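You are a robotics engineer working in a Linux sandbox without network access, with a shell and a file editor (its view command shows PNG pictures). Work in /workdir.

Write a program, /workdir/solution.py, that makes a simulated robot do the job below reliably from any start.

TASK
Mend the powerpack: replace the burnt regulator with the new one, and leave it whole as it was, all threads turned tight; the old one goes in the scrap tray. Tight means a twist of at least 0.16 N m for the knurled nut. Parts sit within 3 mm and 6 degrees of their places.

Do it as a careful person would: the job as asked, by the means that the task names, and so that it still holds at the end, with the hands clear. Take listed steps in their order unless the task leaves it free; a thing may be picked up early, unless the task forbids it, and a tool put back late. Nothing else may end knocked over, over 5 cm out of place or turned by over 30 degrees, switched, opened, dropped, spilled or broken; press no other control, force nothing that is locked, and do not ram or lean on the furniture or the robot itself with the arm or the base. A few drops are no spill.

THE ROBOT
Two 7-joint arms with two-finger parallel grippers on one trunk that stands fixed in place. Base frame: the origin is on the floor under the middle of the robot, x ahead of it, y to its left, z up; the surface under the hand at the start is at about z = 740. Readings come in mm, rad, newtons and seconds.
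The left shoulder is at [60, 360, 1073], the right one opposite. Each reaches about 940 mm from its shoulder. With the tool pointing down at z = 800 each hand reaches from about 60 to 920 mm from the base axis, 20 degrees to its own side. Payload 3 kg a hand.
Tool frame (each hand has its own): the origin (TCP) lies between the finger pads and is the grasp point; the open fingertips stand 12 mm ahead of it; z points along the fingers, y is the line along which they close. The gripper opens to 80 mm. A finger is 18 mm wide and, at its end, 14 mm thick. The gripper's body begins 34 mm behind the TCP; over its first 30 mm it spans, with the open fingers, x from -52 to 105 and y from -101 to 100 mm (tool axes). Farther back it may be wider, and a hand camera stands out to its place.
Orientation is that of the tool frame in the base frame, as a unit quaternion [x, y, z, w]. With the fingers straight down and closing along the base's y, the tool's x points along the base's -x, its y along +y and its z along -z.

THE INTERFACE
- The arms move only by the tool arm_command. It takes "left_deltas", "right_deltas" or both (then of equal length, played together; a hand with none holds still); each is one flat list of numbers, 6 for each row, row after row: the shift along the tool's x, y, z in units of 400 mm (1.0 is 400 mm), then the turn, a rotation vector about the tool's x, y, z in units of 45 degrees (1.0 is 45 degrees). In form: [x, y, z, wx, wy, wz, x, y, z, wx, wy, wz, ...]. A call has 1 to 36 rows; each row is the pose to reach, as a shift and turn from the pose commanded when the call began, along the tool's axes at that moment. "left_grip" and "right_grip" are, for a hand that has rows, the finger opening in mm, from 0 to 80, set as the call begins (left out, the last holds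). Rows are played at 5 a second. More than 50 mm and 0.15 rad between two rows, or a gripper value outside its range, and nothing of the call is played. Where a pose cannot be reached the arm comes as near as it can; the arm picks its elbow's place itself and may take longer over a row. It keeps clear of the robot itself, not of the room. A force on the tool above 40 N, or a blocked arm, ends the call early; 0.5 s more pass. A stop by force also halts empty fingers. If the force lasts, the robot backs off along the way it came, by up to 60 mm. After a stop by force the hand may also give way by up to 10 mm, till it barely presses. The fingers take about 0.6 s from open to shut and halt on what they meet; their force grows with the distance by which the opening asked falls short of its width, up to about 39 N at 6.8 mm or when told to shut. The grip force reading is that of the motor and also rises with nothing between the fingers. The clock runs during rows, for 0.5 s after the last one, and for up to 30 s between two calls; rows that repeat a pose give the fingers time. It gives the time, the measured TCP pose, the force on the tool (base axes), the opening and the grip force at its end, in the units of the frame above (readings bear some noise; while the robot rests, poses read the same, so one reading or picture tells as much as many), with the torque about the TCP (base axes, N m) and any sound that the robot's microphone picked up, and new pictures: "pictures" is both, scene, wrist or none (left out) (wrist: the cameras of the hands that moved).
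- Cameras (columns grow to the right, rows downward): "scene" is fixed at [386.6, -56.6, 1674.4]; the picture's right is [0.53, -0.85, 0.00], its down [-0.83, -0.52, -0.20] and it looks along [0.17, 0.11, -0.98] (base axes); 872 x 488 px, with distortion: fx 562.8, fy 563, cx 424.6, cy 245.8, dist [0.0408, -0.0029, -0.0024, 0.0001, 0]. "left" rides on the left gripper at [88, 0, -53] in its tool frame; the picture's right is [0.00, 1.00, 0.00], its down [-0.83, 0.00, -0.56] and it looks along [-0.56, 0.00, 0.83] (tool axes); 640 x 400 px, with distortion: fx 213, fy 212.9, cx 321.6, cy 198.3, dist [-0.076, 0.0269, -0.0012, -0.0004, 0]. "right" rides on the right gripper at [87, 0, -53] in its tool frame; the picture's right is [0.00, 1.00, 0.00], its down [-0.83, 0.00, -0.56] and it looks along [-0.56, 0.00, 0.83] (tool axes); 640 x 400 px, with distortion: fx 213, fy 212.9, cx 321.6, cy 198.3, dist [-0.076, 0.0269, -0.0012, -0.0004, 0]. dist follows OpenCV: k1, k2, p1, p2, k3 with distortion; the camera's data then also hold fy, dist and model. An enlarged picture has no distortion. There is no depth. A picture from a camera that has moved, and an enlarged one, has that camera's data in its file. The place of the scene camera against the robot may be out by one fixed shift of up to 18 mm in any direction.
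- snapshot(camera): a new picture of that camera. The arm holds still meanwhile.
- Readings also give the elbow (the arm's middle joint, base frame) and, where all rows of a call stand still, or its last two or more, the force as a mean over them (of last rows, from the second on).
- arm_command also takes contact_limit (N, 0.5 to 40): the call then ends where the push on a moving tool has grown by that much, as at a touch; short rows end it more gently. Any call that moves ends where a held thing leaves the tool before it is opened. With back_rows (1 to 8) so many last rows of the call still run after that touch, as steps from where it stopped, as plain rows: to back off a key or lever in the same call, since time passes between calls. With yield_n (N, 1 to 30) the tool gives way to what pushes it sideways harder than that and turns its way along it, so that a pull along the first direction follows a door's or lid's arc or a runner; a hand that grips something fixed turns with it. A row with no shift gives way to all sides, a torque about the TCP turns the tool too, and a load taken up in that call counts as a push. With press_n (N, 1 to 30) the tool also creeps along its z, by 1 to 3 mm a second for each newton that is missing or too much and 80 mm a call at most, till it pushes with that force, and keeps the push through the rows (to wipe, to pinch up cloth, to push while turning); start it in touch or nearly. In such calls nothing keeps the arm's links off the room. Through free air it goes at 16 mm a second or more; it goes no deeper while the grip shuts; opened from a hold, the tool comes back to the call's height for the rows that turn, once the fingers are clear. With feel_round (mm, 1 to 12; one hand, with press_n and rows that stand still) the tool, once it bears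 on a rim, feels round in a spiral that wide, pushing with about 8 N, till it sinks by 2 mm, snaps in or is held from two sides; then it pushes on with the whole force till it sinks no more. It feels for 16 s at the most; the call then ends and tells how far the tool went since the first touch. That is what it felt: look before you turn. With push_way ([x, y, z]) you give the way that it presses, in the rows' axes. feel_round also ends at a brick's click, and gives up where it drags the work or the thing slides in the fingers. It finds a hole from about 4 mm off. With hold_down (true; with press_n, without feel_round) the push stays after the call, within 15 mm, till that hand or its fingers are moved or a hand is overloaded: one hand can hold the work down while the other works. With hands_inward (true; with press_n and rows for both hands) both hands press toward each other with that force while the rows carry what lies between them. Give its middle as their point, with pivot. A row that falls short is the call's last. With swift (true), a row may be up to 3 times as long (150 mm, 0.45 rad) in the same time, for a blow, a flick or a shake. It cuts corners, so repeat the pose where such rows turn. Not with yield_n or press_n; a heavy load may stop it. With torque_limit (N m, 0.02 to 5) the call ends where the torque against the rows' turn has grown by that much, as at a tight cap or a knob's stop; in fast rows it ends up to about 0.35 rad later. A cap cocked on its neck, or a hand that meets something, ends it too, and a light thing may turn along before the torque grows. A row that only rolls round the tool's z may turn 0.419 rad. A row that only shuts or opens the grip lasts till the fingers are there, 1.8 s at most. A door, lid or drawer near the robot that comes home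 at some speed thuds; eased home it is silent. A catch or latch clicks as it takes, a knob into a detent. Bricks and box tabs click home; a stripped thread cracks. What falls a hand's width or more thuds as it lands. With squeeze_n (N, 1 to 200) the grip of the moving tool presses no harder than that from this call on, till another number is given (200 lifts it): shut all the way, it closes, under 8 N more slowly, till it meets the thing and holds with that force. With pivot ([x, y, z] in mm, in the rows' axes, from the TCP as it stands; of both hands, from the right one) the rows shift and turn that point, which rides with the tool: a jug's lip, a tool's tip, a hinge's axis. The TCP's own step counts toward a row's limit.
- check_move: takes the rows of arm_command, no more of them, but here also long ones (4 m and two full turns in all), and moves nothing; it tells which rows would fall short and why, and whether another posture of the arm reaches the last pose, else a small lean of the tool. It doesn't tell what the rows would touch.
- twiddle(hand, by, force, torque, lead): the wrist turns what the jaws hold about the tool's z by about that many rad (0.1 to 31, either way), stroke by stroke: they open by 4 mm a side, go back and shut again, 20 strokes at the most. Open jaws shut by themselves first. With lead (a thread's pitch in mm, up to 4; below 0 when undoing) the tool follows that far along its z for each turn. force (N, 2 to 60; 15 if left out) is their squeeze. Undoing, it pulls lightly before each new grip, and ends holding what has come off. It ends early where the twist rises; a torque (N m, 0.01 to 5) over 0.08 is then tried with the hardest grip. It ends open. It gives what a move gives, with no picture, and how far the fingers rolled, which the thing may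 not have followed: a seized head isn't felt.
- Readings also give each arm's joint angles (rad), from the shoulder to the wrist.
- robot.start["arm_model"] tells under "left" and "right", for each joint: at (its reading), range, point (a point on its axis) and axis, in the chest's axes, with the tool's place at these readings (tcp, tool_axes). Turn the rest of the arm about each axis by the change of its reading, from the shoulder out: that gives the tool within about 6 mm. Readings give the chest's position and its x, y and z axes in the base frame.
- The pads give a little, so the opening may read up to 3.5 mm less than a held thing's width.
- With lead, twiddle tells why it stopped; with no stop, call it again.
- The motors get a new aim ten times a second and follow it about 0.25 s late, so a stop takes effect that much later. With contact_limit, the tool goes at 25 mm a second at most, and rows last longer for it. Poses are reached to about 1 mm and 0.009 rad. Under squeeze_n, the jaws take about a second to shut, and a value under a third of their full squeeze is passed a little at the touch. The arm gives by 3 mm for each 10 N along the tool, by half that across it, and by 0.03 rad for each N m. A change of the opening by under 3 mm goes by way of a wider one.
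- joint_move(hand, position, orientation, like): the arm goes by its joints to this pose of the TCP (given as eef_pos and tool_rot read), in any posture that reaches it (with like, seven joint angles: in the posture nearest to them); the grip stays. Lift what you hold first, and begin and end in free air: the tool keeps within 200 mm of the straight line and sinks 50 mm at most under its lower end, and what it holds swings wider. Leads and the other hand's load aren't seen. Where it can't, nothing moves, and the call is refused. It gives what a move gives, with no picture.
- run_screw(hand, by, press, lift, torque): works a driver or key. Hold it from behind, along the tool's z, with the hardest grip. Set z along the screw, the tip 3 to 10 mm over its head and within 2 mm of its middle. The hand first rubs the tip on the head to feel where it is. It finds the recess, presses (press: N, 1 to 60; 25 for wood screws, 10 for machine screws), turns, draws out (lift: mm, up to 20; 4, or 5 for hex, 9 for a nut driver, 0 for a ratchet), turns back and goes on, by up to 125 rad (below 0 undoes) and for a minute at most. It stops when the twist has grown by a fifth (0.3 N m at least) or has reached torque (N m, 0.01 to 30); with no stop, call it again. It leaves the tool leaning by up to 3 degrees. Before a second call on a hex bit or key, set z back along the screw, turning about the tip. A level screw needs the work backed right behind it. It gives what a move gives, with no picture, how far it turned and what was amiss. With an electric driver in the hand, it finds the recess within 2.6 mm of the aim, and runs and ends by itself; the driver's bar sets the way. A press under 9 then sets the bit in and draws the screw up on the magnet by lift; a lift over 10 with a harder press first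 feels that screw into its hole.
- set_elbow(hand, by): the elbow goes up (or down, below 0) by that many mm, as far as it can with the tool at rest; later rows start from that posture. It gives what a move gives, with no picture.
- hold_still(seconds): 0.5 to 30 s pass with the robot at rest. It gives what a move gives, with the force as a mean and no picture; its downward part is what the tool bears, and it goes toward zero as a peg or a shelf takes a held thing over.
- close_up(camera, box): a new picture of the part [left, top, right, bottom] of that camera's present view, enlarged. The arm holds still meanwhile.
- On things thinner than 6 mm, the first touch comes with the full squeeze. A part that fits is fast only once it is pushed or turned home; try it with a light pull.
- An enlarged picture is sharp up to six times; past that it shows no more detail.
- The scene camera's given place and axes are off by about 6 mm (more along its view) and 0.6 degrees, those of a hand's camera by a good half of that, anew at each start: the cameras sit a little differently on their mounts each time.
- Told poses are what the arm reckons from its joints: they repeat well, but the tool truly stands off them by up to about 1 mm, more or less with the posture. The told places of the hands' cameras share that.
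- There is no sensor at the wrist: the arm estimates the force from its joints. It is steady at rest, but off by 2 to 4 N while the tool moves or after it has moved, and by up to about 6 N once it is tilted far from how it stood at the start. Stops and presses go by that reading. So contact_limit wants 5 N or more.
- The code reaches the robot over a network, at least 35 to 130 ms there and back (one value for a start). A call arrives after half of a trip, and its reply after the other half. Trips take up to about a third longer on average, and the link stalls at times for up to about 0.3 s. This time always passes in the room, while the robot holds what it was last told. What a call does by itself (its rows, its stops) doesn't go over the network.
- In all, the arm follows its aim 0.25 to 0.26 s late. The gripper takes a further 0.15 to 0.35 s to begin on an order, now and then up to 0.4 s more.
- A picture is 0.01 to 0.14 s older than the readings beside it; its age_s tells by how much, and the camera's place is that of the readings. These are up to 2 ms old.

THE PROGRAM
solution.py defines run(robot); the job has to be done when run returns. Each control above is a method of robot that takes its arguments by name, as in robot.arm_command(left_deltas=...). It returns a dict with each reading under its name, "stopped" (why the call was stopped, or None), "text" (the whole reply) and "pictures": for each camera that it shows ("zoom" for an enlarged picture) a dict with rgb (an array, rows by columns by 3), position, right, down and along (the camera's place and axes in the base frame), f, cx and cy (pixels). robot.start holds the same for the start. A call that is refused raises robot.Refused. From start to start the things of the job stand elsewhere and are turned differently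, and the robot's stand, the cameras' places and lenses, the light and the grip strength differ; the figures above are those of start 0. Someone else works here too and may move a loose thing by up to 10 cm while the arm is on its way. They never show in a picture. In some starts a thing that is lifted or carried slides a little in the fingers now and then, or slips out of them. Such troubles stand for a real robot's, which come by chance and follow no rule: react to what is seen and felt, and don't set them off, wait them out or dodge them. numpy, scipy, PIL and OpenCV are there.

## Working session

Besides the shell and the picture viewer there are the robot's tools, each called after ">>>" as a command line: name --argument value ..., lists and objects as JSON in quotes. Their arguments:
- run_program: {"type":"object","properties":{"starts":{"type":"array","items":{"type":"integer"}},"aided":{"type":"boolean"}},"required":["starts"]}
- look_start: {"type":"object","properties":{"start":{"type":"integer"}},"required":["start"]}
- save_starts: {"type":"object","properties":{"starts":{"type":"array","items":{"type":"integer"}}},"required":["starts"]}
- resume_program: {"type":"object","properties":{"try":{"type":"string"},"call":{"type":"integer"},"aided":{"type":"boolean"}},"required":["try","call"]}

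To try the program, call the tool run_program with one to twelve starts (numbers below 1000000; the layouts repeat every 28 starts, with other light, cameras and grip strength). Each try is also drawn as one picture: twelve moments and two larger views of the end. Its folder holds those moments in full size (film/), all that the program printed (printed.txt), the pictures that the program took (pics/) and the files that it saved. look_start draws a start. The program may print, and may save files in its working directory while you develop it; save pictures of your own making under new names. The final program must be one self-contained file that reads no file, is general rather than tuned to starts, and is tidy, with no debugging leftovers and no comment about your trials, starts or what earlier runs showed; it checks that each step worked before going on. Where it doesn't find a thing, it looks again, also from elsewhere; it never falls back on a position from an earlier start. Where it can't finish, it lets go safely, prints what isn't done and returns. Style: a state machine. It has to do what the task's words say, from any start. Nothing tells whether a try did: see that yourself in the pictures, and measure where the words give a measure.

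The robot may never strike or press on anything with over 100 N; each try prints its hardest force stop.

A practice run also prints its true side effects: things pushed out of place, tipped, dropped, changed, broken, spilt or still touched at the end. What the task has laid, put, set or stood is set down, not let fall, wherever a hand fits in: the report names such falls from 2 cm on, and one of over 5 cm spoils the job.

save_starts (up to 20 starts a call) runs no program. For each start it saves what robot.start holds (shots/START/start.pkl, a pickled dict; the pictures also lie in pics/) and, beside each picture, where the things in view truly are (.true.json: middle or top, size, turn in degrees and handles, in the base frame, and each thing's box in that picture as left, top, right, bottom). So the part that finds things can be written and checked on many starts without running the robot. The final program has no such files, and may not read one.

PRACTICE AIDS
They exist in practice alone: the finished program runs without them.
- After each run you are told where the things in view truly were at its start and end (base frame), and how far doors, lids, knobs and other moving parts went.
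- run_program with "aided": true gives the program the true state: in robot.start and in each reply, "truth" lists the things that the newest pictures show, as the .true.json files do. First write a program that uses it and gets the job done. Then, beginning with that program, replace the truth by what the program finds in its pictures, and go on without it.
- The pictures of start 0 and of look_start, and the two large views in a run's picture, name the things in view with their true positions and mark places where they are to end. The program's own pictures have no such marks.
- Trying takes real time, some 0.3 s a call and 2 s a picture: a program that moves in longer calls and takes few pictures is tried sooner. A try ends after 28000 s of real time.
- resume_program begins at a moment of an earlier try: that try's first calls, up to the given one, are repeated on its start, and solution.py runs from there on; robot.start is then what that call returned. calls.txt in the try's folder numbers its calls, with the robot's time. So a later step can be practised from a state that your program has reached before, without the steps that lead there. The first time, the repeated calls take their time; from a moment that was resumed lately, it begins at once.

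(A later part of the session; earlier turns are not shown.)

```bash
cd /workdir; cat dev/src/30_view* dev/src/35_find*
```

```text
# ---------------------------------------------------------------- pictures

def camera_pose(picture):
    """The camera's told pose, with the picture's right, down and depth as its axes."""
    pose = np.eye(4)
    axes = np.column_stack([picture["right"], picture["down"], picture["along"]])
    pose[:3, :3] = Rotation.from_matrix(axes).as_matrix()
    pose[:3, 3] = picture["position"]
    return pose


def lookup(image, pixels):
    """The image's values at any array of pixel places."""
    flat = pixels.reshape(-1, 2).astype(np.float32)
    grid = np.pad(flat, ((0, -len(flat) % 512), (0, 0))).reshape(-1, 512, 2)
    values = cv2.remap(image, grid, None, cv2.INTER_LINEAR, borderMode=cv2.BORDER_REPLICATE)
    values = values.reshape((-1,) + image.shape[2:])[:len(flat)]
    return values.reshape(pixels.shape[:-1] + image.shape[2:])


class Lens:
    """Maps points in a camera's axes to its pixels."""

    def __init__(self, picture):
        self.focal = np.array([picture["f"], picture.get("fy", picture["f"])], float)
        self.centre = np.array([picture["cx"], picture["cy"]], float)
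        self.dist = np.array(picture.get("dist", np.zeros(5)), float)
        self.size = np.array(picture["rgb"].shape[1::-1])

    def pixels(self, points):
        """Points behind the camera or far to its side land outside the picture."""
        depth = np.maximum(points[..., 2], 1e-3)
        x, y = np.clip(points[..., 0] / depth, -3, 3), np.clip(points[..., 1] / depth, -3, 3)
        k1, k2, p1, p2, k3 = self.dist
        r2 = x * x + y * y
        gain = 1 + r2 * (k1 + r2 * (k2 + r2 * k3))
        bent = np.stack([x * gain + 2 * p1 * x * y + p2 * (r2 + 2 * x * x),
                         y * gain + 2 * p2 * x * y + p1 * (r2 + 2 * y * y)], -1)
        return np.where(points[..., 2:] > 5, bent * self.focal + self.centre, -1e3)


@dataclass
class Fit:
    """A pose that was matched to a picture."""
    pose: np.ndarray
    matched: int
    shown: int
    merit: float = -math.inf    # the edges that match, as far as they are plain, less those that do not

    @property
    def share(self):
        return self.matched / max(self.shown, 1)

    @property
    def convincing(self):
        return self.share >= 0.75 and self.merit >= 12


class View:
    """One picture with its camera's pose, and a mask of what the hand leaves in sight."""

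    def __init__(self, picture, pose, tool=None):
        self.lens = Lens(picture)
        self.pose, self.tool = pose, tool
        self.rgb = cv2.GaussianBlur(picture["rgb"].astype(np.float32), (0, 0), 0.7)
        self.open = np.zeros(self.rgb.shape[:2], np.uint8)
        self.open[2:-2, 2:-2] = 1

    def pixels(self, points):
        return self.lens.pixels(carry(inverse(self.pose), points))

    def in_sight(self, pixels):
        column, row = np.moveaxis(np.clip(pixels, 0, self.lens.size - 1).round().astype(int), -1, 0)
        return self.open[row, column] > 0

    def hide(self, points):
        """Mask the outline of a convex body."""
        outline = cv2.convexHull(self.pixels(points).round().astype(np.int32))
        cv2.fillConvexPoly(self.open, outline, 0)

    @cached_property
    def colours(self):
        """Each pixel's colour against the table's, which cancels the light and the camera's cast."""
        red, green, blue = np.moveaxis(np.log(self.rgb + 8), -1, 0)
        colours = np.dstack([red - green, blue - green, green])
        greenish = (red + blue - 2 * green < -0.27) & (red - green < -0.05) & (blue - green < 0.05)
        return colours - np.median(colours[greenish] if greenish.any() else colours.reshape(-1, 3), 0)

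    def likeness(self, colour, points, unseen=0.0):
        """How far each point shows the colour, from 0 to 1."""
        pixels = self.pixels(points)
        shows = lookup(cv2.inRange(self.colours, *colour), pixels) / np.float32(255)
        return np.where(self.in_sight(pixels), shows, np.float32(unseen))

    def find_edges(self, edges, pose, reach):
        """Seek each edge within reach (mm) of where the pose puts it.

        Gives the edges that should show, the picture's normal to each, its
        pixels per mm, the pixel where it was found, and its strength there.
        """
        edges = edges.moved(pose)
        at, along, out = edges.at, edges.along, edges.out
        pixel = self.pixels(at)
        tangent = self.pixels(at + 0.2 * along) - pixel
        tangent /= np.linalg.norm(tangent, axis=1, keepdims=True) + 1e-9
        normal = tangent[:, ::-1] * (1, -1)
        scale = np.sum((self.pixels(at + 0.2 * out) - pixel) * normal, 1) / 0.2
        normal *= np.sign(scale)[:, None]
        shown = np.flatnonzero(self.in_sight(pixel) & (np.abs(scale) > 0.05)
                               & edges.shown_to(self.pose[:3, 3]))
        pixel, tangent, normal = pixel[shown], tangent[shown], normal[shown]
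        scale = np.abs(scale[shown])
        if not len(shown):
            return shown, normal, scale, pixel, np.zeros(0)
        limit = np.maximum(reach * scale, 1.5)
        count = int(2 * limit.max()) + 4
        steps = np.arange(-count, count + 1) * 0.5
        probe = pixel[:, None] + steps[None, :, None] * normal[:, None]
        colours = sum(lookup(self.rgb, probe + side * tangent[:, None]) for side in (-1.2, 0, 1.2)) / 3
        profile = np.einsum("nsc,nc->ns", colours, edges.tint[shown])
        drop = (profile[:, :-4] - profile[:, 4:]) / (colours.mean((1, 2))[:, None] + 30)
        drop, steps = np.where(edges.signed[shown, None], drop, np.abs(drop)), steps[2:-2]
        middle = drop[:, 1:-1]
        peak = (middle >= drop[:, :-2]) & (middle > drop[:, 2:]) & (np.abs(steps[1:-1]) <= limit[:, None])
        nearness = 1 - 0.5 * (steps[1:-1] / limit[:, None]) ** 2
        best = np.argmax(np.where(peak, middle * nearness, -1), 1) + 1
        rows = np.arange(len(shown))
        before, top, after = (drop[rows, best + k] for k in (-1, 0, 1))
        fraction = np.clip(0.5 * (before - after) / np.minimum(before - 2 * top + after, -1e-6), -1, 1)
        found = pixel + (steps[best] + 0.5 * fraction)[:, None] * normal
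        return shown, normal, scale, found, peak[rows, best - 1] * top

    def fit(self, edges, start, slack, reaches=(2.5, 2.0, 1.5, 1.0, 0.7, 0.5), prior=None):
        """Match edges to the picture; slack is how far each of the six freedoms may stray."""
        pose, prior = start, start if prior is None else prior
        nudges = np.array([0.05] * 3 + [0.001] * 3)
        nudged = [make_pose(step[:3], step[3:]) for step in np.diag(nudges)]
        for reach in reaches:
            shown, normal, scale, found, strength = self.find_edges(edges, pose, reach)
            good = strength > 0.025
            if good.sum() < 8:
                return Fit(pose, 0, len(shown))
            at, normal, scale, found = edges.at[shown[good]], normal[good], scale[good], found[good]
            here = self.pixels(carry(pose, at))
            miss = np.sum((found - here) * normal, 1)
            slope = np.column_stack([np.sum((self.pixels(carry(pose @ nudge, at)) - here) * normal, 1)
                                     for nudge in nudged]) / nudges
            noise = np.maximum(0.3 * reach * scale, 0.5)
            pull = 1 / np.square(slack)
            step = np.zeros(6)
            for _ in range(4):
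                weight = 1 / noise ** 2 / (1 + ((miss - slope @ step) / noise) ** 2) ** 2
                step = np.linalg.solve(slope.T @ (slope * weight[:, None]) + np.diag(pull),
                                       slope.T @ (miss * weight) + pull * offset(pose, prior))
            pose = pose @ make_pose(step[:3], step[3:])
        matched = np.abs(miss - slope @ step) < np.maximum(0.3 * scale, 0.7)
        plain = np.minimum(strength[good][matched] / 0.08, 1).sum()
        return Fit(pose, int(matched.sum()), len(shown), plain - 0.4 * len(shown))

    def contrast(self, edges, poses, step):
        """For each pose, how well the picture's contrasts agree with the edges."""
        seen_from = inverse(self.pose) @ np.asarray(poses)
        shown = edges.shown_to(inverse(seen_from[len(poses) // 2])[:3, 3])
        colours, sight = [], True
        for side in (-step, step):
            points = (edges.at + side * edges.out)[shown]
            pixels = self.lens.pixels(points @ seen_from[:, :3, :3].transpose(0, 2, 1)
                                      + seen_from[:, None, :3, 3])
            colours.append(lookup(self.rgb, pixels))
            sight = sight & self.in_sight(pixels)
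        inner, outer = colours
        drop = np.einsum("pnc,nc->pn", inner - outer, edges.tint[shown]) / ((inner + outer).mean(2) / 2 + 30)
        return np.sum(np.clip(np.where(edges.signed[shown], drop, np.abs(drop)), -0.15, 0.25) * sight, 1)

    def best_fit(self, edges, expected, starts, slack, step=1.0):
        """The best match among fits from the expected pose and the most promising of many others."""
        order = np.argsort(-self.contrast(edges, starts, step))[:4]
        fits = [self.fit(edges, start, slack, prior=expected) for start in [expected, *(starts[k] for k in order)]]
        most = max(fit.matched for fit in fits)
        return next(fit for fit in fits if fit.matched >= 0.97 * most)


# ---------------------------------------------------------------- finding things

# How far a fit may stray, freedom by freedom.
STANDING = (5, 5, 0.3, 0.003, 0.003, 0.1)   # for a thing that stands on something level
ASKEW = (5, 5, 5, 0.08, 0.08, 0.1)          # for one that need not
TUMBLED = (8, 8, 8, 0.2, 0.2, 0.2)          # and for one that may lie any way up


class Table:
    """The table top; its frame has x along it and y towards the wall behind it."""

    def __init__(self, pose, half):
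        self.pose, self.half = pose, np.array(half, float)

    @staticmethod
    def find(views):
        """The rectangle round the largest green area in these views, or None."""
        cell = 4
        grid = level_grid(np.arange(-200, 1400, cell), np.arange(-1100, 1100, cell)) + UP * TABLE_Z
        green = np.max([view.likeness(GREEN, grid) for view in views], 0) > 0.5
        green = cv2.morphologyEx(green.astype(np.uint8), cv2.MORPH_OPEN, np.ones((5, 5)))
        count, labels, sizes, _ = cv2.connectedComponentsWithStats(green)
        if count < 2 or sizes[1:, cv2.CC_STAT_AREA].max() * cell ** 2 < 1e5:
            return None
        top = grid[labels == 1 + np.argmax(sizes[1:, cv2.CC_STAT_AREA])][:, :2]
        middle, (length, width), angle = cv2.minAreaRect(top.astype(np.float32))
        if length < width:
            length, width, angle = width, length, angle + 90
        pose = flat_pose(*middle, TABLE_Z, angle * DEG)
        if pose[:2, 1] @ middle < 0:
            pose = spun(pose, math.pi)
        table = Table(pose, (length / 2, width / 2))
        for view in views:
            table.refine(view)
        return table

    def refine(self, view):
        """Match the edge along the wall, where this view shows it from near enough."""
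        a, b = self.half
        edge = line((20 - a, b, 0), (a - 20, b, 0), (0, 1, 0), GREENER, 120)
        fit = view.fit(edge, self.pose, (0.01, 4, 0.01, 1e-5, 1e-5, 0.005), reaches=(10, 6, 4, 3))
        if fit.matched >= 25:
            self.pose = fit.pose

    def local(self, points):
        return carry(inverse(self.pose), points)

    def to_wall(self, points):
        return self.half[1] + 2 - self.local(points)[..., 1]

    def to_rim(self, points):
        return np.min(self.half - np.abs(self.local(points)[..., :2]), -1)

    def grid(self, cell, margin=0.0):
        xs, ys = (np.arange(-half - margin, half + margin, cell) for half in self.half)
        return carry(self.pose, level_grid(xs, ys))


def sightings(view, thing, table, foot, others):
    """Scores and rough poses where the view's colours suggest the thing, with its foot that high."""
    cell = 3
    grid = table.grid(cell, 30)
    layers = [view.likeness(patch.colour, grid + UP * (foot + patch.centre[2]), 0.25)
              for patch in thing.patches]
    yaws = [0] if thing.round else np.arange(0, 180 if thing.twofold else 360, 7.5) * DEG
    scores = np.ones((len(yaws),) + grid.shape[:2], np.float32)
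    for score, yaw in zip(scores, yaws):
        for patch, layer in zip(thing.patches, layers):
            share = cv2.filter2D(layer, -1, patch.kernel(yaw, cell))
            score *= 1 - share if patch.border else share
    best, found = scores.max(0) * (table.to_rim(grid) > 0), []
    if thing.seat and not thing.seated:
        # A loose part lies inside nothing, and off the table only where something bears it.
        best *= room(grid[..., None, :] + UP * foot + thing.middle, others) > INSIDE
        best *= not foot or room(grid[..., None, :], others) < 20
    for _ in range(3):
        cell_at = np.unravel_index(np.argmax(best), best.shape)
        if best[cell_at] < 0.15:
            break
        yaw = yaw_of(table.pose) + yaws[np.argmax(scores[(slice(None), *cell_at)])]
        found.append((float(best[cell_at]), flat_pose(*grid[cell_at][:2], TABLE_Z + foot, yaw)))
        best[np.linalg.norm(grid - grid[cell_at], axis=2) < thing.size[1] / 2 + 15] = 0
    return found


def match(view, thing, guess, doubt):
    """The fit of a thing whose outline lies within doubt (mm) of where the guess puts it."""
    slack = ASKEW if thing.fallen else STANDING
    turns = [0] if thing.round else spaced(doubt, 1.6) / (thing.size[0] / 2)
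    shifts = box_points(spaced(doubt, 1.6), spaced(doubt, 1.6), [0]) @ guess[:3, :3].T
    starts = [shifted(pose, shift) for turn in turns for pose in [spun(guess, turn)] for shift in shifts]
    fit = view.best_fit(thing.edges, guess, starts, (*slack[:5], 1e-4) if thing.round else slack)
    if thing.twofold and thing.seat and not thing.seated:
        # Only its two holes, one wide and one narrow, tell which way round it lies.
        reverse = view.fit(thing.edges, fit.pose @ flat_pose(0, 0, 0, math.pi), slack)
        if reverse.matched >= fit.matched + 7:
            return reverse
    return fit


def recognise(view, thing, guess):
    """The best fit of a fallen part that shows where the guess puts its middle, whichever way up."""
    if thing.round:
        tips = [(tip, 0) for tip in range(0, 181, 30)]
    else:
        tips = [(90, 0), (0, 90), (0, -90), *((over + x, y) for over in (0, 180)
                                              for x, y in ((0, 0), (20, 0), (0, 20), (0, -20)))]
    edges, middle = thing.solid.moved(make_pose(-thing.middle)), carry(guess, thing.middle)
    sight = (view.pose[:3, 3] - middle) / (view.pose[2, 3] - middle[2])
    fits = []
    for tip in tips:
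        turns = [Rotation.from_euler("xyz", (*tip, yaw), degrees=True)
                 for yaw in range(0, 360, 20 if thing.round else 8)]
        taller = np.ptp(turns[0].apply(edges.at)[:, 2]) - np.ptp((edges.at @ guess[:3, :3].T)[:, 2])
        places = middle + sight * taller / 2 + box_points(spaced(10, 2.5), spaced(10, 2.5), [0])
        starts = []
        for turn in turns:
            poses = poses_at(places, [make_pose(turn=turn.as_rotvec())])
            scores = view.contrast(edges, poses, 1.7)
            starts.append((scores.max(), poses[np.argmax(scores)]))
        starts.sort(key=lambda start: -start[0])
        for _, start in starts[:5]:
            fit = view.fit(edges, start, TUMBLED, (3.5, 3, 2.5, 2, 1.5))
            fits.append(view.fit(edges, fit.pose, TUMBLED))
    best = max(fits, key=lambda fit: fit.merit)
    return replace(best, pose=best.pose @ make_pose(-thing.middle))
```

```bash
cd /workdir; cat dev/src/40_arm*
```

```text
# ---------------------------------------------------------------- the arms

ROW_UNITS = np.array([400.0] * 3 + [math.pi / 4] * 3)
MOUNT = make_pose((86.65, 0, -52.8), Rotation.from_matrix(
    [[0, -0.8269, -0.5624], [1, 0, 0], [0, -0.5624, 0.8269]]).as_rotvec())
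WRIST_BACK, WRIST_ASIDE = 207.0, 88.0
UPPER_ARM, FOREARM, FOREARM_KINK = 326.6, 392.8, 12 * DEG
WRIST_NEAR, WRIST_EASY, WRIST_LIMIT = 260.0, 670.0, 706.0
MOST_ACROSS = 51 * DEG      # how far an arm reaches across the trunk
ELBOW_UP = [0, 0, 0, 2.4, 0, 1, 0]


def finger_edges(gap):
    """The edges of the dark finger pads, in the tool's frame."""
    edges = []
    for side in (-1, 1):
        def at(x, y, z):
            return x, side * (gap / 2 + y), z
        edges += [line(at(8.75, 2, 9.68), at(8.75, 7.5, 9.83), (0, 0, 1), DARKER, 5),
                  line(at(8.75, 9.46, 7), at(8.75, 9.46, -4), (0, side, 0), DARKER, 8),
                  line(at(6, 8.05, -5.78), at(-7, 8.05, -5.78), (0, side, 0), DARKER, 7),
                  line(at(-8.75, 1.5, -5.32), at(-8.75, 6.2, -5.44), (-1, 0, 0), DARKER, 5)]
    return joined(edges)


def hand_bodies(gap):
    """The convex parts of the hand that its own camera sees."""
    bodies = [box_points((-35, 35), (-101, 101), (-34, -45))]
    for side in (-1, 1):
        pad = box_points((-10, 10), side * (gap / 2 + np.array([-0.5, 15.5])), (-7, 11.5))
        root = box_points((-13, 13), side * (gap / 2 + np.array([8, 32])), [-36])
        bodies += [pad, np.vstack([pad[np.abs(pad[:, 1]) > gap / 2 + 5], root])]
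    return bodies


@lru_cache
def hand_points(gap, side):
    """Points all over the outside of the left (1) or right (-1) hand and its wrist, in the tool's frame."""
    points = [box_points((-30, -15, 0, 15, 30), spaced(84, 12), [-34]),
              box_points((-30, 30), spaced(84, 21), (-60, -95)),
              box_points((-15, 0, 15), (-101, -92, 92, 101), (-34, -75)),
              box_points(np.linspace(45, 105, 6), spaced(21, 12), [-41]), box_points([105], (-21, 21), [-75]),
              box_points((-52, -41), (-20, 0, 20), [-45]), box_points([-52], (-20, 0, 20), (-70, -95)),
              carry(flat_pose(0, 0, 0, side * 135 * DEG), box_points((66, 88), (-22, 0, 22), (-105, -165)))]
    points += [[radius * heading(k * 30 * DEG) + UP * z for k in range(12)]
               for radius, z in ((55, -120), (65, -207), (55, -260))]
    for outward, z in ((0, 12), (5, 12), (10, 12), (14.5, 12), (16.5, -6), (22, -20), (27, -34)):
        points.append(box_points(spaced(9, 6), (-gap / 2 - outward, gap / 2 + outward), [z]))
    return np.vstack(points)


def path(start, end, step, turn=0.14, spin=None):
    """Even poses from start (left out) to end; spin is the turn about the vertical on the way."""
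    spin = wrap(yaw_of(end) - yaw_of(start)) if spin is None else spin
    shift, lean = end[:3, 3] - start[:3, 3], offset(start, spun(end, -spin))[3:]
    count = max(1, math.ceil(np.linalg.norm(shift) / step),
                math.ceil((abs(spin) + np.linalg.norm(lean)) / turn))
    return [shifted(spun(start @ make_pose(turn=lean * part), spin * part), shift * part)
            for part in np.arange(1, count + 1) / count]


class Arm:
    """One arm with its gripper and camera."""

    def __init__(self, robot, hand):
        self.robot, self.hand, self.reading = robot, hand, robot.start
        model = robot.start["arm_model"][hand]
        self.shoulder = np.add(robot.start["chest position"], model["point"][0])
        self.side = np.sign(self.shoulder[1])
        self.rolls = np.sort(np.multiply(model["range"][6], np.sign(model["axis"][6][2])))
        self.aim = self.pose        # where the tool settles under the present command
        self.settled = 1            # free moves that this estimate rests on
        self.mount = MOUNT          # how the camera truly sits on the tool
        self.told = inverse(MOUNT)  # the tool's pose in the frame that the pictures are told in
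        self.told[:3, 3] = carry(inverse(camera_pose(robot.start["pictures"][hand])), self.pose[:3, 3])
        self.load = None            # the thing in the fingers
        self.held = None            # its pose in the tool's frame
        self.width = None           # the opening that it gave
        self.shut = False
        self.parked = False

    @property
    def pose(self):
        turn = Rotation.from_quat(self.reading[self.hand + "_tool_rot"]).as_rotvec()
        return make_pose(self.reading[self.hand + "_eef_pos"], turn)

    @property
    def gap(self):
        return self.reading[self.hand + "_finger_gap"]

    @property
    def elbow(self):
        return self.reading[self.hand + "_elbow"]

    @property
    def twisted(self):
        """Whether many moves have wound up the upper arm or the forearm about its own axis."""
        joints = self.reading[self.hand + "_joint angles"]
        return abs(joints[2]) > 0.9 or abs(joints[4]) > 1.8

    def holds(self):
        """Whether the load is still between the fingers."""
        return abs(self.gap - self.width) < 3

    # ------------------------------------------------------------ reach

    def posture(self, tools):
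        """For one tool pose or many: the wrist's distance from the shoulder, and its roll."""
        x, y, z = np.einsum("...ij,...i->j...", tools[..., :3, :3], self.shoulder - tools[..., :3, 3])
        middle = self.rolls.mean()
        return np.hypot(np.hypot(x, y) - WRIST_ASIDE, z + WRIST_BACK), middle + wrap(np.arctan2(y, x) - middle)

    def bend(self, tools):
        """How far the hand is bent down from the line of the forearm, with the elbow up."""
        x, y, z = np.moveaxis(tools[..., :3, 3] - self.shoulder, -1, 0)
        out = np.hypot(x, y)
        slope = np.arctan2(-tools[..., 2, 2], (tools[..., 0, 2] * x + tools[..., 1, 2] * y) / out)
        ahead = out - WRIST_BACK * np.cos(slope) - WRIST_ASIDE * np.sin(slope)
        below = -z - WRIST_BACK * np.sin(slope) + WRIST_ASIDE * np.cos(slope)
        reach = np.hypot(ahead, below)
        inner = np.arccos(np.clip((reach ** 2 + FOREARM ** 2 - UPPER_ARM ** 2) / (2 * reach * FOREARM), -1, 1))
        return slope - np.arctan2(below, ahead) - inner - FOREARM_KINK

    def strain(self, tools):
        """A cost that grows towards the limits of the arm, and is infinite beyond them."""
        reach, roll = self.posture(tools)
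        spare = np.minimum(roll - self.rolls[0], self.rolls[1] - roll)
        cost = (((reach - np.clip(reach, WRIST_NEAR, WRIST_EASY)) / 10) ** 2
                + (np.maximum(0.2 - self.bend(tools), 0) / 0.1) ** 2
                + 0.4 * np.abs(roll) + 8 * np.maximum(0.7 - spare, 0))
        x, y, _ = np.moveaxis(tools[..., :3, 3] - self.shoulder, -1, 0)
        across = np.arctan2(-self.side * y, x)
        return np.where((reach < WRIST_LIMIT) & (spare > 0.25) & (across < MOST_ACROSS), cost, np.inf)

    def drawn_in(self, tool, reach):
        """The tool pose, moved towards the shoulder as far as the wrist lies beyond that reach."""
        x, y, _ = self.shoulder - tool[:3, 3]
        return shifted(tool, heading(math.atan2(y, x)) * max(self.posture(tool)[0] - reach, 0))

    def spin_between(self, start, end):
        """The turn about the vertical from one tool pose to another that the wrist can make."""
        roll = self.posture(end)[1] - self.posture(start)[1]
        return roll + wrap(yaw_of(end) - yaw_of(start) - roll)

    def hull(self, tool, gap):
        """Points all over the hand at that pose and opening."""
        return carry(tool, hand_points(round(gap), self.side))

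    def bulk(self, tool):
        """Points all over the hand and what it holds now, at that pose."""
        points = self.hull(tool, self.gap)
        return np.vstack([points, carry(tool @ self.held, self.load.corners())]) if self.load else points

    # ------------------------------------------------------------ moves

    def play(self, poses, grip=None, free=True, **options):
        """Pass through these poses; False if the arm stopped short. Free: nothing is touched."""
        if grip is not None:
            options[self.hand + "_grip"], self.shut = float(grip), grip == 0
        while poses:
            rows = np.array([offset(self.aim, pose) for pose in poses[:36]])
            count = 1 + np.argmax(np.append(np.linalg.norm(rows[:-1, 3:], axis=1) > 2.7, True))
            options[self.hand + "_deltas"] = (rows[:count] / ROW_UNITS).ravel().tolist()
            self.reading = self.robot.arm_command(**options)
            options.pop(self.hand + "_grip", None)
            self.aim, poses = poses[count - 1], poses[count:]
            miss = offset(self.aim, self.pose)
            short = np.linalg.norm(miss[:3]) > 8 or np.linalg.norm(miss[3:]) > 0.1
            if self.reading["stopped"] or short or "press_n" in options:
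                self.aim, self.settled = self.pose, 0
                return not self.reading["stopped"] and (not short or "press_n" in options)
            if free:
                self.settled = min(self.settled + 1, 4)
                self.aim = self.aim @ make_pose(miss[:3] / self.settled, miss[3:] / self.settled)
        return True

    def move(self, goal, step=40.0, **options):
        return self.play(path(self.aim, goal, step), **options)

    def rise(self, by, step=15.0, **options):
        return self.move(shifted(self.aim, UP * by), step, **options)

    def set_fingers(self, gap, **options):
        self.play([self.aim], grip=gap, free=False, **options)

    def roll(self, angle, turn=0.4, **options):
        """Turn the tool about its own z; a positive angle tightens."""
        count = math.ceil(abs(angle) / turn)
        return self.play([self.aim @ flat_pose(0, 0, 0, angle * (k + 1) / count) for k in range(count)],
                         **options)

    def untwist(self):
        """Take a plain posture with the elbow up, if the arm can; the tool swings about meanwhile."""
        with suppress(self.robot.Refused):
            self.reading = self.robot.joint_move(hand=self.hand, position=self.reading[self.hand + "_eef_pos"],
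                                                 orientation=self.reading[self.hand + "_tool_rot"], like=ELBOW_UP)
            self.aim, self.settled = self.pose, 1

    def raise_elbow(self):
        with suppress(self.robot.Refused):
            self.reading = self.robot.set_elbow(hand=self.hand, by=100)
            self.aim, self.settled = self.pose, 1

    # ------------------------------------------------------------ the camera

    def calibrate(self):
        """Learn from an enlarged picture of the fingers how the camera truly sits on the hand."""
        picture = self.robot.close_up(camera=self.hand, box=[150, 180, 490, 392])["pictures"]["zoom"]
        edges = finger_edges(self.gap).moved(inverse(MOUNT))
        starts = [make_pose(shift) for shift in box_points(spaced(8, 1.6), spaced(8, 1.6), spaced(16, 2))]
        slack = (2.5, 2.5, 4, 0.0035, 0.0035, 0.0035)
        fit = View(picture, np.eye(4)).best_fit(edges, np.eye(4), starts, slack, step=1.5)
        if fit.share > 0.6:
            self.mount = MOUNT @ inverse(fit.pose)
        return fit.share > 0.6

    def view(self, picture, load_hidden=True):
        tool = camera_pose(picture) @ self.told
        view = View(picture, tool @ self.mount, tool)
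        for body in hand_bodies(self.gap):
            view.hide(carry(tool, body))
        if self.load and load_hidden:
            view.hide(carry(tool @ self.held, self.load.corners(1.5)))
        return view

    def snapshot(self):
        return self.view(self.robot.snapshot(camera=self.hand)["pictures"][self.hand])

    def zoom(self, points):
        """An enlarged picture of these points, or None where they lie outside the camera's field."""
        lens = Lens(self.robot.start["pictures"][self.hand])
        pixels = lens.pixels(carry(inverse(self.pose @ self.mount), points))
        pixels = pixels[pixels[:, 0] > -1e3]
        if not len(pixels):
            return None
        low, high = np.clip(pixels.min(0), 0, lens.size), np.clip(pixels.max(0), 0, lens.size)
        if np.min(high - low) < 8:
            return None
        half = np.max(np.append((high - low) / lens.size, 1 / 6)) * lens.size / 2
        middle = np.clip((low + high) / 2, half, lens.size - half)
        box = np.r_[middle - half, middle + half].round().astype(int).tolist()
        return self.robot.close_up(camera=self.hand, box=box)["pictures"]["zoom"]
```

```bash
cd /workdir; cat dev/src/50_plan*
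```

```text
# ---------------------------------------------------------------- planning

RELAY_COST = 12.0       # what it is worth to spare laying a thing down on its way
BRUSH_COST = 100.0      # and to spare a grasp in which a finger may brush something
TOPPLED = 30 * DEG      # a part that leans more has to be set upright first
MOST_LEAN = 51 * DEG    # of a hand that does so
WIDEST = 80             # opening of the fingers
NUT_OPENING = 32        # narrow enough for the fingers to pass the cover's vent
LONGEST_SHIFT = 42.0    # how far the pack may be moved to make room for the hand


@dataclass
class Grasp:
    arm: Arm
    hold: np.ndarray    # the tool's pose in the thing's frame, once the fingers are shut
    width: float        # of the thing between the shut fingers
    opening: int = NUT_OPENING
    skew: float = 0.0   # how far the fingers turn the thing as they shut
    lean: float = 0.0   # how far the tool leans about the line that they shut along
    cost: float = 0.0

    @property
    def openings(self):
        """The fingers need room both where they come down and where they shut."""
        return self.opening, round(self.width)

    def tool(self, pose):
        """Where the open hand goes to take a thing at this pose."""
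        return spun(pose @ self.hold, self.skew)


@dataclass
class Plan:
    grasp: Grasp = None
    goal: np.ndarray = None
    cost: float = math.inf
    relay: bool = False


@dataclass
class Strokes:
    arm: Arm = None
    first: float = 0.0  # the tool's heading where an undoing stroke begins
    last: float = 0.0   # and where it ends
    cost: float = math.inf


def is_upright(grasp):
    """Whether a grasp leans little enough for work on the pack."""
    return abs(grasp.lean) < 11 * DEG


class Scene:
    """What is known of the table and its things, and how the arms can get at them."""

    def __init__(self, arms):
        self.arms, self.table = arms, None
        self.base, self.cover, self.nut = make_base(), make_cover(), make_nut()
        self.sink, self.tray = make_sink(), make_tray()
        self.old = make_regulator("burnt regulator", BROWN, LIGHTER, DARKER, DARKER)
        self.new = make_regulator("new regulator", BLUE, MORE_RED, -MORE_BLUE, BLUER)
        self.things = [self.base, self.old, self.new, self.sink, self.cover, self.nut, self.tray]
        for thing in (self.old, self.sink, self.cover, self.nut):
            thing.seated = True
        self.undone = 0.0       # the turns by which the nut is undone
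        self.tried = []         # the held thing, wherever it could not be set down

    def seat_of(self, thing):
        raised = PITCH * max(self.undone, 0) if thing is self.nut else 0
        return shifted(self.base.pose @ make_pose(thing.seat), UP * raised)

    def anchor(self):
        """The part that shows where the pack stands."""
        return self.cover if self.cover.seated else self.base

    def note(self, thing, pose):
        """Keep where a thing is; the pack takes its seated parts along."""
        if thing is self.anchor():
            self.base.pose, self.base.lost = levelled(pose, TABLE_Z), False
            for part in self.things:
                if part.seated:
                    part.pose, part.lost = self.seat_of(part), False
        thing.pose, thing.lost = pose, False

    def others(self, thing):
        """The things to keep clear of, each where it was last seen, unless it has fallen since."""
        return [other for other in self.things
                if other.name != thing.name and other.pose is not None and not (other.lost and other.fallen)]

    def heights(self, thing):
        """Over the table, the heights at which a thing's foot may be."""
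        if thing.seated:
            return [thing.seat[2]]
        return [0, thing.seat[2], thing.seat[2] + thing.entry] if thing.fallen else [0]

    def on_seat(self, thing):
        miss = offset(self.seat_of(thing), thing.pose)
        return np.linalg.norm(miss[:3]) < 2.5 and np.linalg.norm(miss[3:]) < 4 * DEG

    def in_tray(self, thing):
        corners = carry(inverse(self.tray.pose) @ thing.pose, thing.corners())
        return bool(np.all(np.abs(corners[:, :2]) < (66, 51)) and corners[:, 2].min() < 14)

    def on_table(self, thing):
        return not thing.fallen and thing.pose[2, 3] < TABLE_Z + 2

    def settle(self, thing):
        """Judge whether a fallen thing has come to rest on its seat, or level on something."""
        if thing is self.nut and apart(thing.pose, self.seat_of(thing)) < 8:
            raised = thing.pose[2, 3] - TABLE_Z - thing.seat[2]
            self.undone = float(np.clip(raised / PITCH, 0, THREAD_TURNS))
            thing.seated, thing.fallen = True, False
        elif thing.seat and self.on_seat(thing):
            thing.seated, thing.fallen = True, False
        elif tilt_of(thing.pose) < (8 if thing.round else 3) * DEG:
            underside, floor = carry(thing.pose, thing.underside() * 0.7), TABLE_Z
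            for other in self.others(thing):
                x, y, _ = carry(inverse(other.pose), underside).T
                for at_x, at_y, length, width, top in other.blocks:
                    if np.any((np.abs(x - at_x) < length / 2) & (np.abs(y - at_y) < width / 2)):
                        floor = max(floor, other.pose[2, 3] + top)
            if abs(thing.pose[2, 3] - floor) < 6:
                yaw = yaw_of(self.base.pose if thing.round else thing.pose)
                thing.pose, thing.fallen = flat_pose(*thing.pose[:2, 3], floor, yaw), False

    def wall_cost(self, points):
        wall = self.table.to_wall(points).min()
        return math.inf if wall < 4 else (max(18 - wall, 0) / 3) ** 2

    def tightness(self, points, thing):
        """A cost that grows as the points near the wall or other things, and is infinite if they touch."""
        gap = min(room(points, self.others(thing)), HEIGHT_WORTH * (points[:, 2].min() - TABLE_Z))
        return math.inf if gap < 0 else self.wall_cost(points) + max(6 - gap, 0) + BRUSH_COST * (gap < 1.5)

    def effort(self, arm, tool, openings, thing):
        """The cost of a tool pose for the arm, and for the hand at the worst of these openings."""
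        strain = float(arm.strain(tool))
        if strain == math.inf:
            return strain
        return strain + max(self.tightness(arm.hull(tool, opening), thing) for opening in openings)

    @lru_cache
    def grasps(self, thing):
        """Ways to hold a thing from above: turned, skewed to its sides or leaning."""
        x, z, length, width = thing.handle
        own = replace(thing, pose=np.eye(4))
        turns, skews = (range(0, 360, 15), [0]) if thing.round else (range(0, 360, 90), range(-30, 31, 15))
        found = []
        for turn, skew, lean in product(turns, skews, (0, -10, 10, -20, 20, -30, 30)):
            dip = 9 * math.sin(abs(lean) * DEG) - 12 * (1 - math.cos(lean * DEG))
            hold = tool_down((x, 0, z + dip), turn * DEG) @ make_pose(turn=(0, lean * DEG, 0))
            lengthwise = turn % 180 == 90 and not thing.round
            between, beside = (length, width) if lengthwise else (width, length)
            opening = round(between * math.cos(skew * DEG) + beside * math.sin(abs(skew) * DEG) + 9)
            cost = 0.4 * abs(lean) + abs(skew) + 7 * lengthwise + (turn != 0) * x / 25
            found += [Grasp(arm, hold, between, opening, skew * DEG, lean * DEG, cost) for arm in self.arms
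                      if room(arm.hull(spun(hold, skew * DEG), opening), [own]) > 1.5]
        return found

    def table_spots(self, thing, reserved=()):
        """Poses on the table for a thing, with costs that keep it handy and out of the way."""
        places = self.table.grid(16).reshape(-1, 3)
        yaws = yaw_of(thing.pose) + np.arange(0, 360, 15) * DEG
        poses = poses_at(places, [flat_pose(0, 0, 0, yaw) for yaw in yaws])
        length, width, height = thing.size
        points = carry_all(poses, box_points(spaced(length / 2, 30), spaced(width / 2, 30), [0]))
        rim = self.table.to_rim(points).min(1)
        costs = np.where(rim > 25, (np.maximum(70 - rim, 0) / 20) ** 2, np.inf)
        costs += (np.maximum(125 - self.table.to_wall(poses[:, :3, 3]), 0) / 20) ** 2
        costs += np.linalg.norm(poses[:, :2, 3] - thing.pose[:2, 3], axis=1) / 100
        for other in (*self.others(thing), *self.tried, *reserved):
            if not other.seated:
                gap = room(points, [replace(other, blocks=[(0, 0, *other.size)])])
                wanted = 85 if (height > 50) != (other.size[2] > 50) else 50
                costs += np.where(gap > 18, (np.maximum(wanted - gap, 0) / 15) ** 2, np.inf)
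        return poses[np.isfinite(costs)], costs[np.isfinite(costs)]

    def nut_spots(self, nut):
        """Table spots that leave the best one to the cover, which is harder to place."""
        plan = self.plan(self.cover, self.table_spots(self.cover), is_upright)
        return self.table_spots(nut, [replace(self.cover, pose=plan.goal, seated=False)])

    def tray_spots(self, thing):
        """Poses in the tray, level or tipped towards a shoulder so that a hand reaches further."""
        places = carry(self.tray.pose, box_points(spaced(36, 9), spaced(21, 7), [4]))
        poses, costs = [], []
        for arm, lean in [(self.arms[0], 0), *product(self.arms, (8, 16, 24))]:
            axis = np.cross(UP, arm.shoulder - self.tray.pose[:3, 3])
            tipped = make_pose(turn=axis / np.linalg.norm(axis) * lean * DEG)
            some = poses_at(places, [tipped @ spun(self.tray.pose, turn * DEG) for turn in range(0, 360, 15)])
            corners = carry(inverse(self.tray.pose), carry_all(some, thing.corners()))
            some[:, 2, 3] += 4 - corners[..., 2].min(1)
            spare = np.min((62, 47) - np.abs(corners[..., :2]), (1, 2))
            poses.append(some[spare > 7])
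            costs.append(0.15 * lean + (np.maximum(28 - spare[spare > 7], 0) / 10) ** 2)
        return np.vstack(poses), np.concatenate(costs)

    def seat_spots(self, thing):
        turns = range(0, 360, 15) if thing.round else [0]
        return np.array([spun(self.seat_of(thing), turn * DEG) for turn in turns]), np.zeros(len(turns))

    def takes(self, thing):
        """The grasps that can take a thing where it lies, with what that costs."""
        grasps = [replace(grasp, cost=grasp.cost + 3 * grasp.arm.parked
                          + self.effort(grasp.arm, grasp.tool(thing.pose), grasp.openings, thing))
                  for grasp in self.grasps(thing) if not (thing.seated and grasp.skew)]
        return [grasp for grasp in grasps if grasp.cost < math.inf]

    def cheapest(self, thing, grasps, goals, costs, extra=lambda k: 0):
        """The best pair of a grasp and a goal; extra gives a further cost of the k-th goal."""
        best = Plan()
        for grasp in sorted(grasps, key=lambda grasp: grasp.cost):
            if grasp.cost + costs.min(initial=np.inf) >= best.cost:
                break
            tools = goals @ grasp.hold
            totals = grasp.cost + costs + grasp.arm.strain(tools)
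            for k in np.argsort(totals)[:400]:
                if totals[k] >= best.cost:
                    break
                total = totals[k] + self.tightness(grasp.arm.hull(tools[k], grasp.width + 9), thing)
                if total < best.cost and total + extra(k) < best.cost:
                    best = Plan(grasp, goals[k], total + extra(k))
        return best

    def resting_place(self, arm, spots):
        """The best of the spots for what the arm holds."""
        grasp = Grasp(arm, inverse(arm.held), arm.width)
        goal = self.cheapest(arm.load, [grasp], *spots).goal
        if goal is None:
            raise Setback(f"there is no place for the {arm.load.name}")
        return goal

    def plan(self, thing, spots, suits):
        """How to bring a thing to one of the spots by a grasp that suits, or else to a handier place."""
        takes = [grasp for grasp in self.takes(thing) if is_upright(grasp) or not thing.seated]
        direct = self.cheapest(thing, filter(suits, takes), *spots)
        if direct.cost < RELAY_COST:
            return direct
        stops, costs = self.table_spots(thing)
        seconds = [grasp for grasp in self.grasps(thing) if is_upright(grasp) and not grasp.skew and suits(grasp)]
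        onward = np.array([self.cheapest(thing, [grasp], *spots).cost + grasp.arm.strain(stops @ grasp.hold)
                           for grasp in seconds])

        @lru_cache(None)
        def cramped(k):
            grasp = seconds[np.argmin(onward[:, k])]
            return self.tightness(grasp.arm.hull(stops[k] @ grasp.hold, grasp.opening), thing)

        relay = self.cheapest(thing, takes, stops, costs + onward.min(0) + RELAY_COST, cramped)
        best = min(direct, replace(relay, relay=True), key=lambda plan: plan.cost)
        if best.grasp is None:
            raise Setback(f"no hand can move the {thing.name} from where it lies")
        return best

    def tipping(self, thing, top):
        """How to tip a toppled part, whose top points that way, towards upright; or else to turn it round."""
        takes, ways = self.takes(thing), []
        for grasp, angle in product(takes, np.arange(-80, 81, 5) * DEG):
            turn = make_pose(turn=grasp.hold[:3, 1] * angle)
            turn = shifted(turn, UP * (1 - carry(turn, thing.edges.at)[:, 2].min()))
            # Once past its balance it falls the rest of the way, and most easily about its longest side.
            left = math.acos(np.clip(turn[2, :3] @ top, -1, 1))
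            balance = math.atan2(sum(thing.size[:2]) - grasp.width, thing.size[2])
            gains = left < 25 * DEG or (abs(angle) > balance + 4 * DEG and math.cos(left) > top[2] + 0.2)
            if (gains and not grasp.skew and abs(grasp.lean + angle) < MOST_LEAN
                    and grasp.arm.hull(turn @ grasp.hold, grasp.opening)[:, 2].min() > 1):
                ways.append((replace(grasp, cost=grasp.cost + 2 * max(left / DEG, 25) - grasp.width), turn))
        (spots, costs), best = self.table_spots(thing), Plan()
        for grasp, turn in sorted(ways, key=lambda way: way[0].cost):
            if grasp.cost + costs.min(initial=np.inf) < best.cost:
                best = min(best, self.cheapest(thing, [grasp], spots @ turn, costs), key=lambda plan: plan.cost)
        if best.grasp is None:
            best = self.cheapest(thing, takes, spots, costs + 40 * spots[:, :3, 0] @ thing.pose[:3, 0])
        if best.grasp is None:
            raise Setback(f"no hand can turn the {thing.name} over where it lies")
        return best

    def strokes(self):
        """The best way to turn the nut."""
        place = carry(self.seat_of(self.nut), (0, 0, self.nut.handle[1]))
        best = Strokes()
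        for arm in self.arms:
            x, y, _ = arm.shoulder - place
            yaws = math.atan2(y, x) + np.arange(*arm.rolls, 5 * DEG)
            costs = [self.effort(arm, tool_down(place, yaw), [NUT_OPENING], self.nut) for yaw in yaws]
            for first, steps in product(range(len(yaws)), range(6, 32)):
                cost = max(costs[first:first + steps + 1]) + 200 / steps + 2 * arm.parked
                if first + steps < len(yaws) and cost < best.cost:
                    best = Strokes(arm, yaws[first], yaws[first + steps], cost)
        return best

    def handiness(self):
        """What the hardest work on the pack costs where it stands: the regulator and the nut."""
        swap = min(grasp.arm.strain(tool) + self.wall_cost(grasp.arm.hull(tool, grasp.opening))
                   for grasp in self.grasps(self.old) if grasp.cost < 2
                   for tool in [grasp.tool(self.seat_of(self.old))])
        return swap + self.strokes().cost

    def roomier_place(self, home):
        """A pose of the pack near its home that lets the hands in, or None if it stands well enough."""
        anchor, now = self.anchor(), self.base.pose
        least, best = self.handiness() - 8, None
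        if least < 16:
            return None
        loose = [thing for thing in self.others(self.base) if not thing.seated]
        stood = anchor.pose
        for turn, length, spin in product(range(-75, 76, 25), (14, 28, LONGEST_SHIFT), (0, -15, 15)):
            shift = heading(yaw_of(self.table.pose) - math.pi / 2 + turn * DEG) * length
            pose = shifted(spun(home, spin * DEG), shift)
            if room(carry(pose, self.base.underside()), loose) > 8:
                self.note(anchor, pose @ inverse(now) @ stood)
                cost = self.handiness() + 0.1 * length + 0.1 * abs(spin)
                if cost < least:
                    least, best = cost, pose
        self.note(anchor, stood)
        return best

    def pack_grasp(self, goal):
        """The grasp on the nut by which the closed pack is best moved to this pose."""
        def cost(grasp):
            tool = goal @ inverse(self.base.pose) @ self.nut.pose @ grasp.hold
            return grasp.cost + grasp.arm.strain(tool) + self.wall_cost(grasp.arm.hull(tool, grasp.opening))

        grasp = min(self.takes(self.nut), key=cost, default=None)
        if grasp is None or cost(grasp) == math.inf:
            raise Setback("no hand can move the pack from where it stands")
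        return grasp

    def lookout(self, arm, along):
        """A tool pose high over the table, that share of the way from its middle to its end."""
        place = carry(self.table.pose, (along * self.table.half[0], -80, 240))
        x, y, _ = arm.shoulder - place
        return arm.drawn_in(tool_down(place, math.atan2(y, x)), WRIST_EASY - 30)

    def vantage(self, thing):
        """An arm and its tool pose for a close and clear view of the thing."""
        middle = carry(thing.pose, thing.middle)

        def cost(view):
            arm, tool = view
            sight = np.linspace(middle, (tool @ arm.mount)[:3, 3], 12)[1:]
            return (arm.strain(tool) + 3 * arm.parked + self.wall_cost(arm.hull(tool, WIDEST))
                    + max(15 - room(sight, self.others(thing)), 0) + math.dist(tool[:2, 3], middle[:2]) / 5)

        views = [(arm, arm.drawn_in(tool_down(middle + UP * 95, turn * DEG), WRIST_EASY))
                 for arm in self.arms for turn in range(0, 360, 20)]
        view = min(views, key=cost)
        if cost(view) == math.inf:
            raise Setback(f"the {thing.name} lies out of reach")
        return view
```

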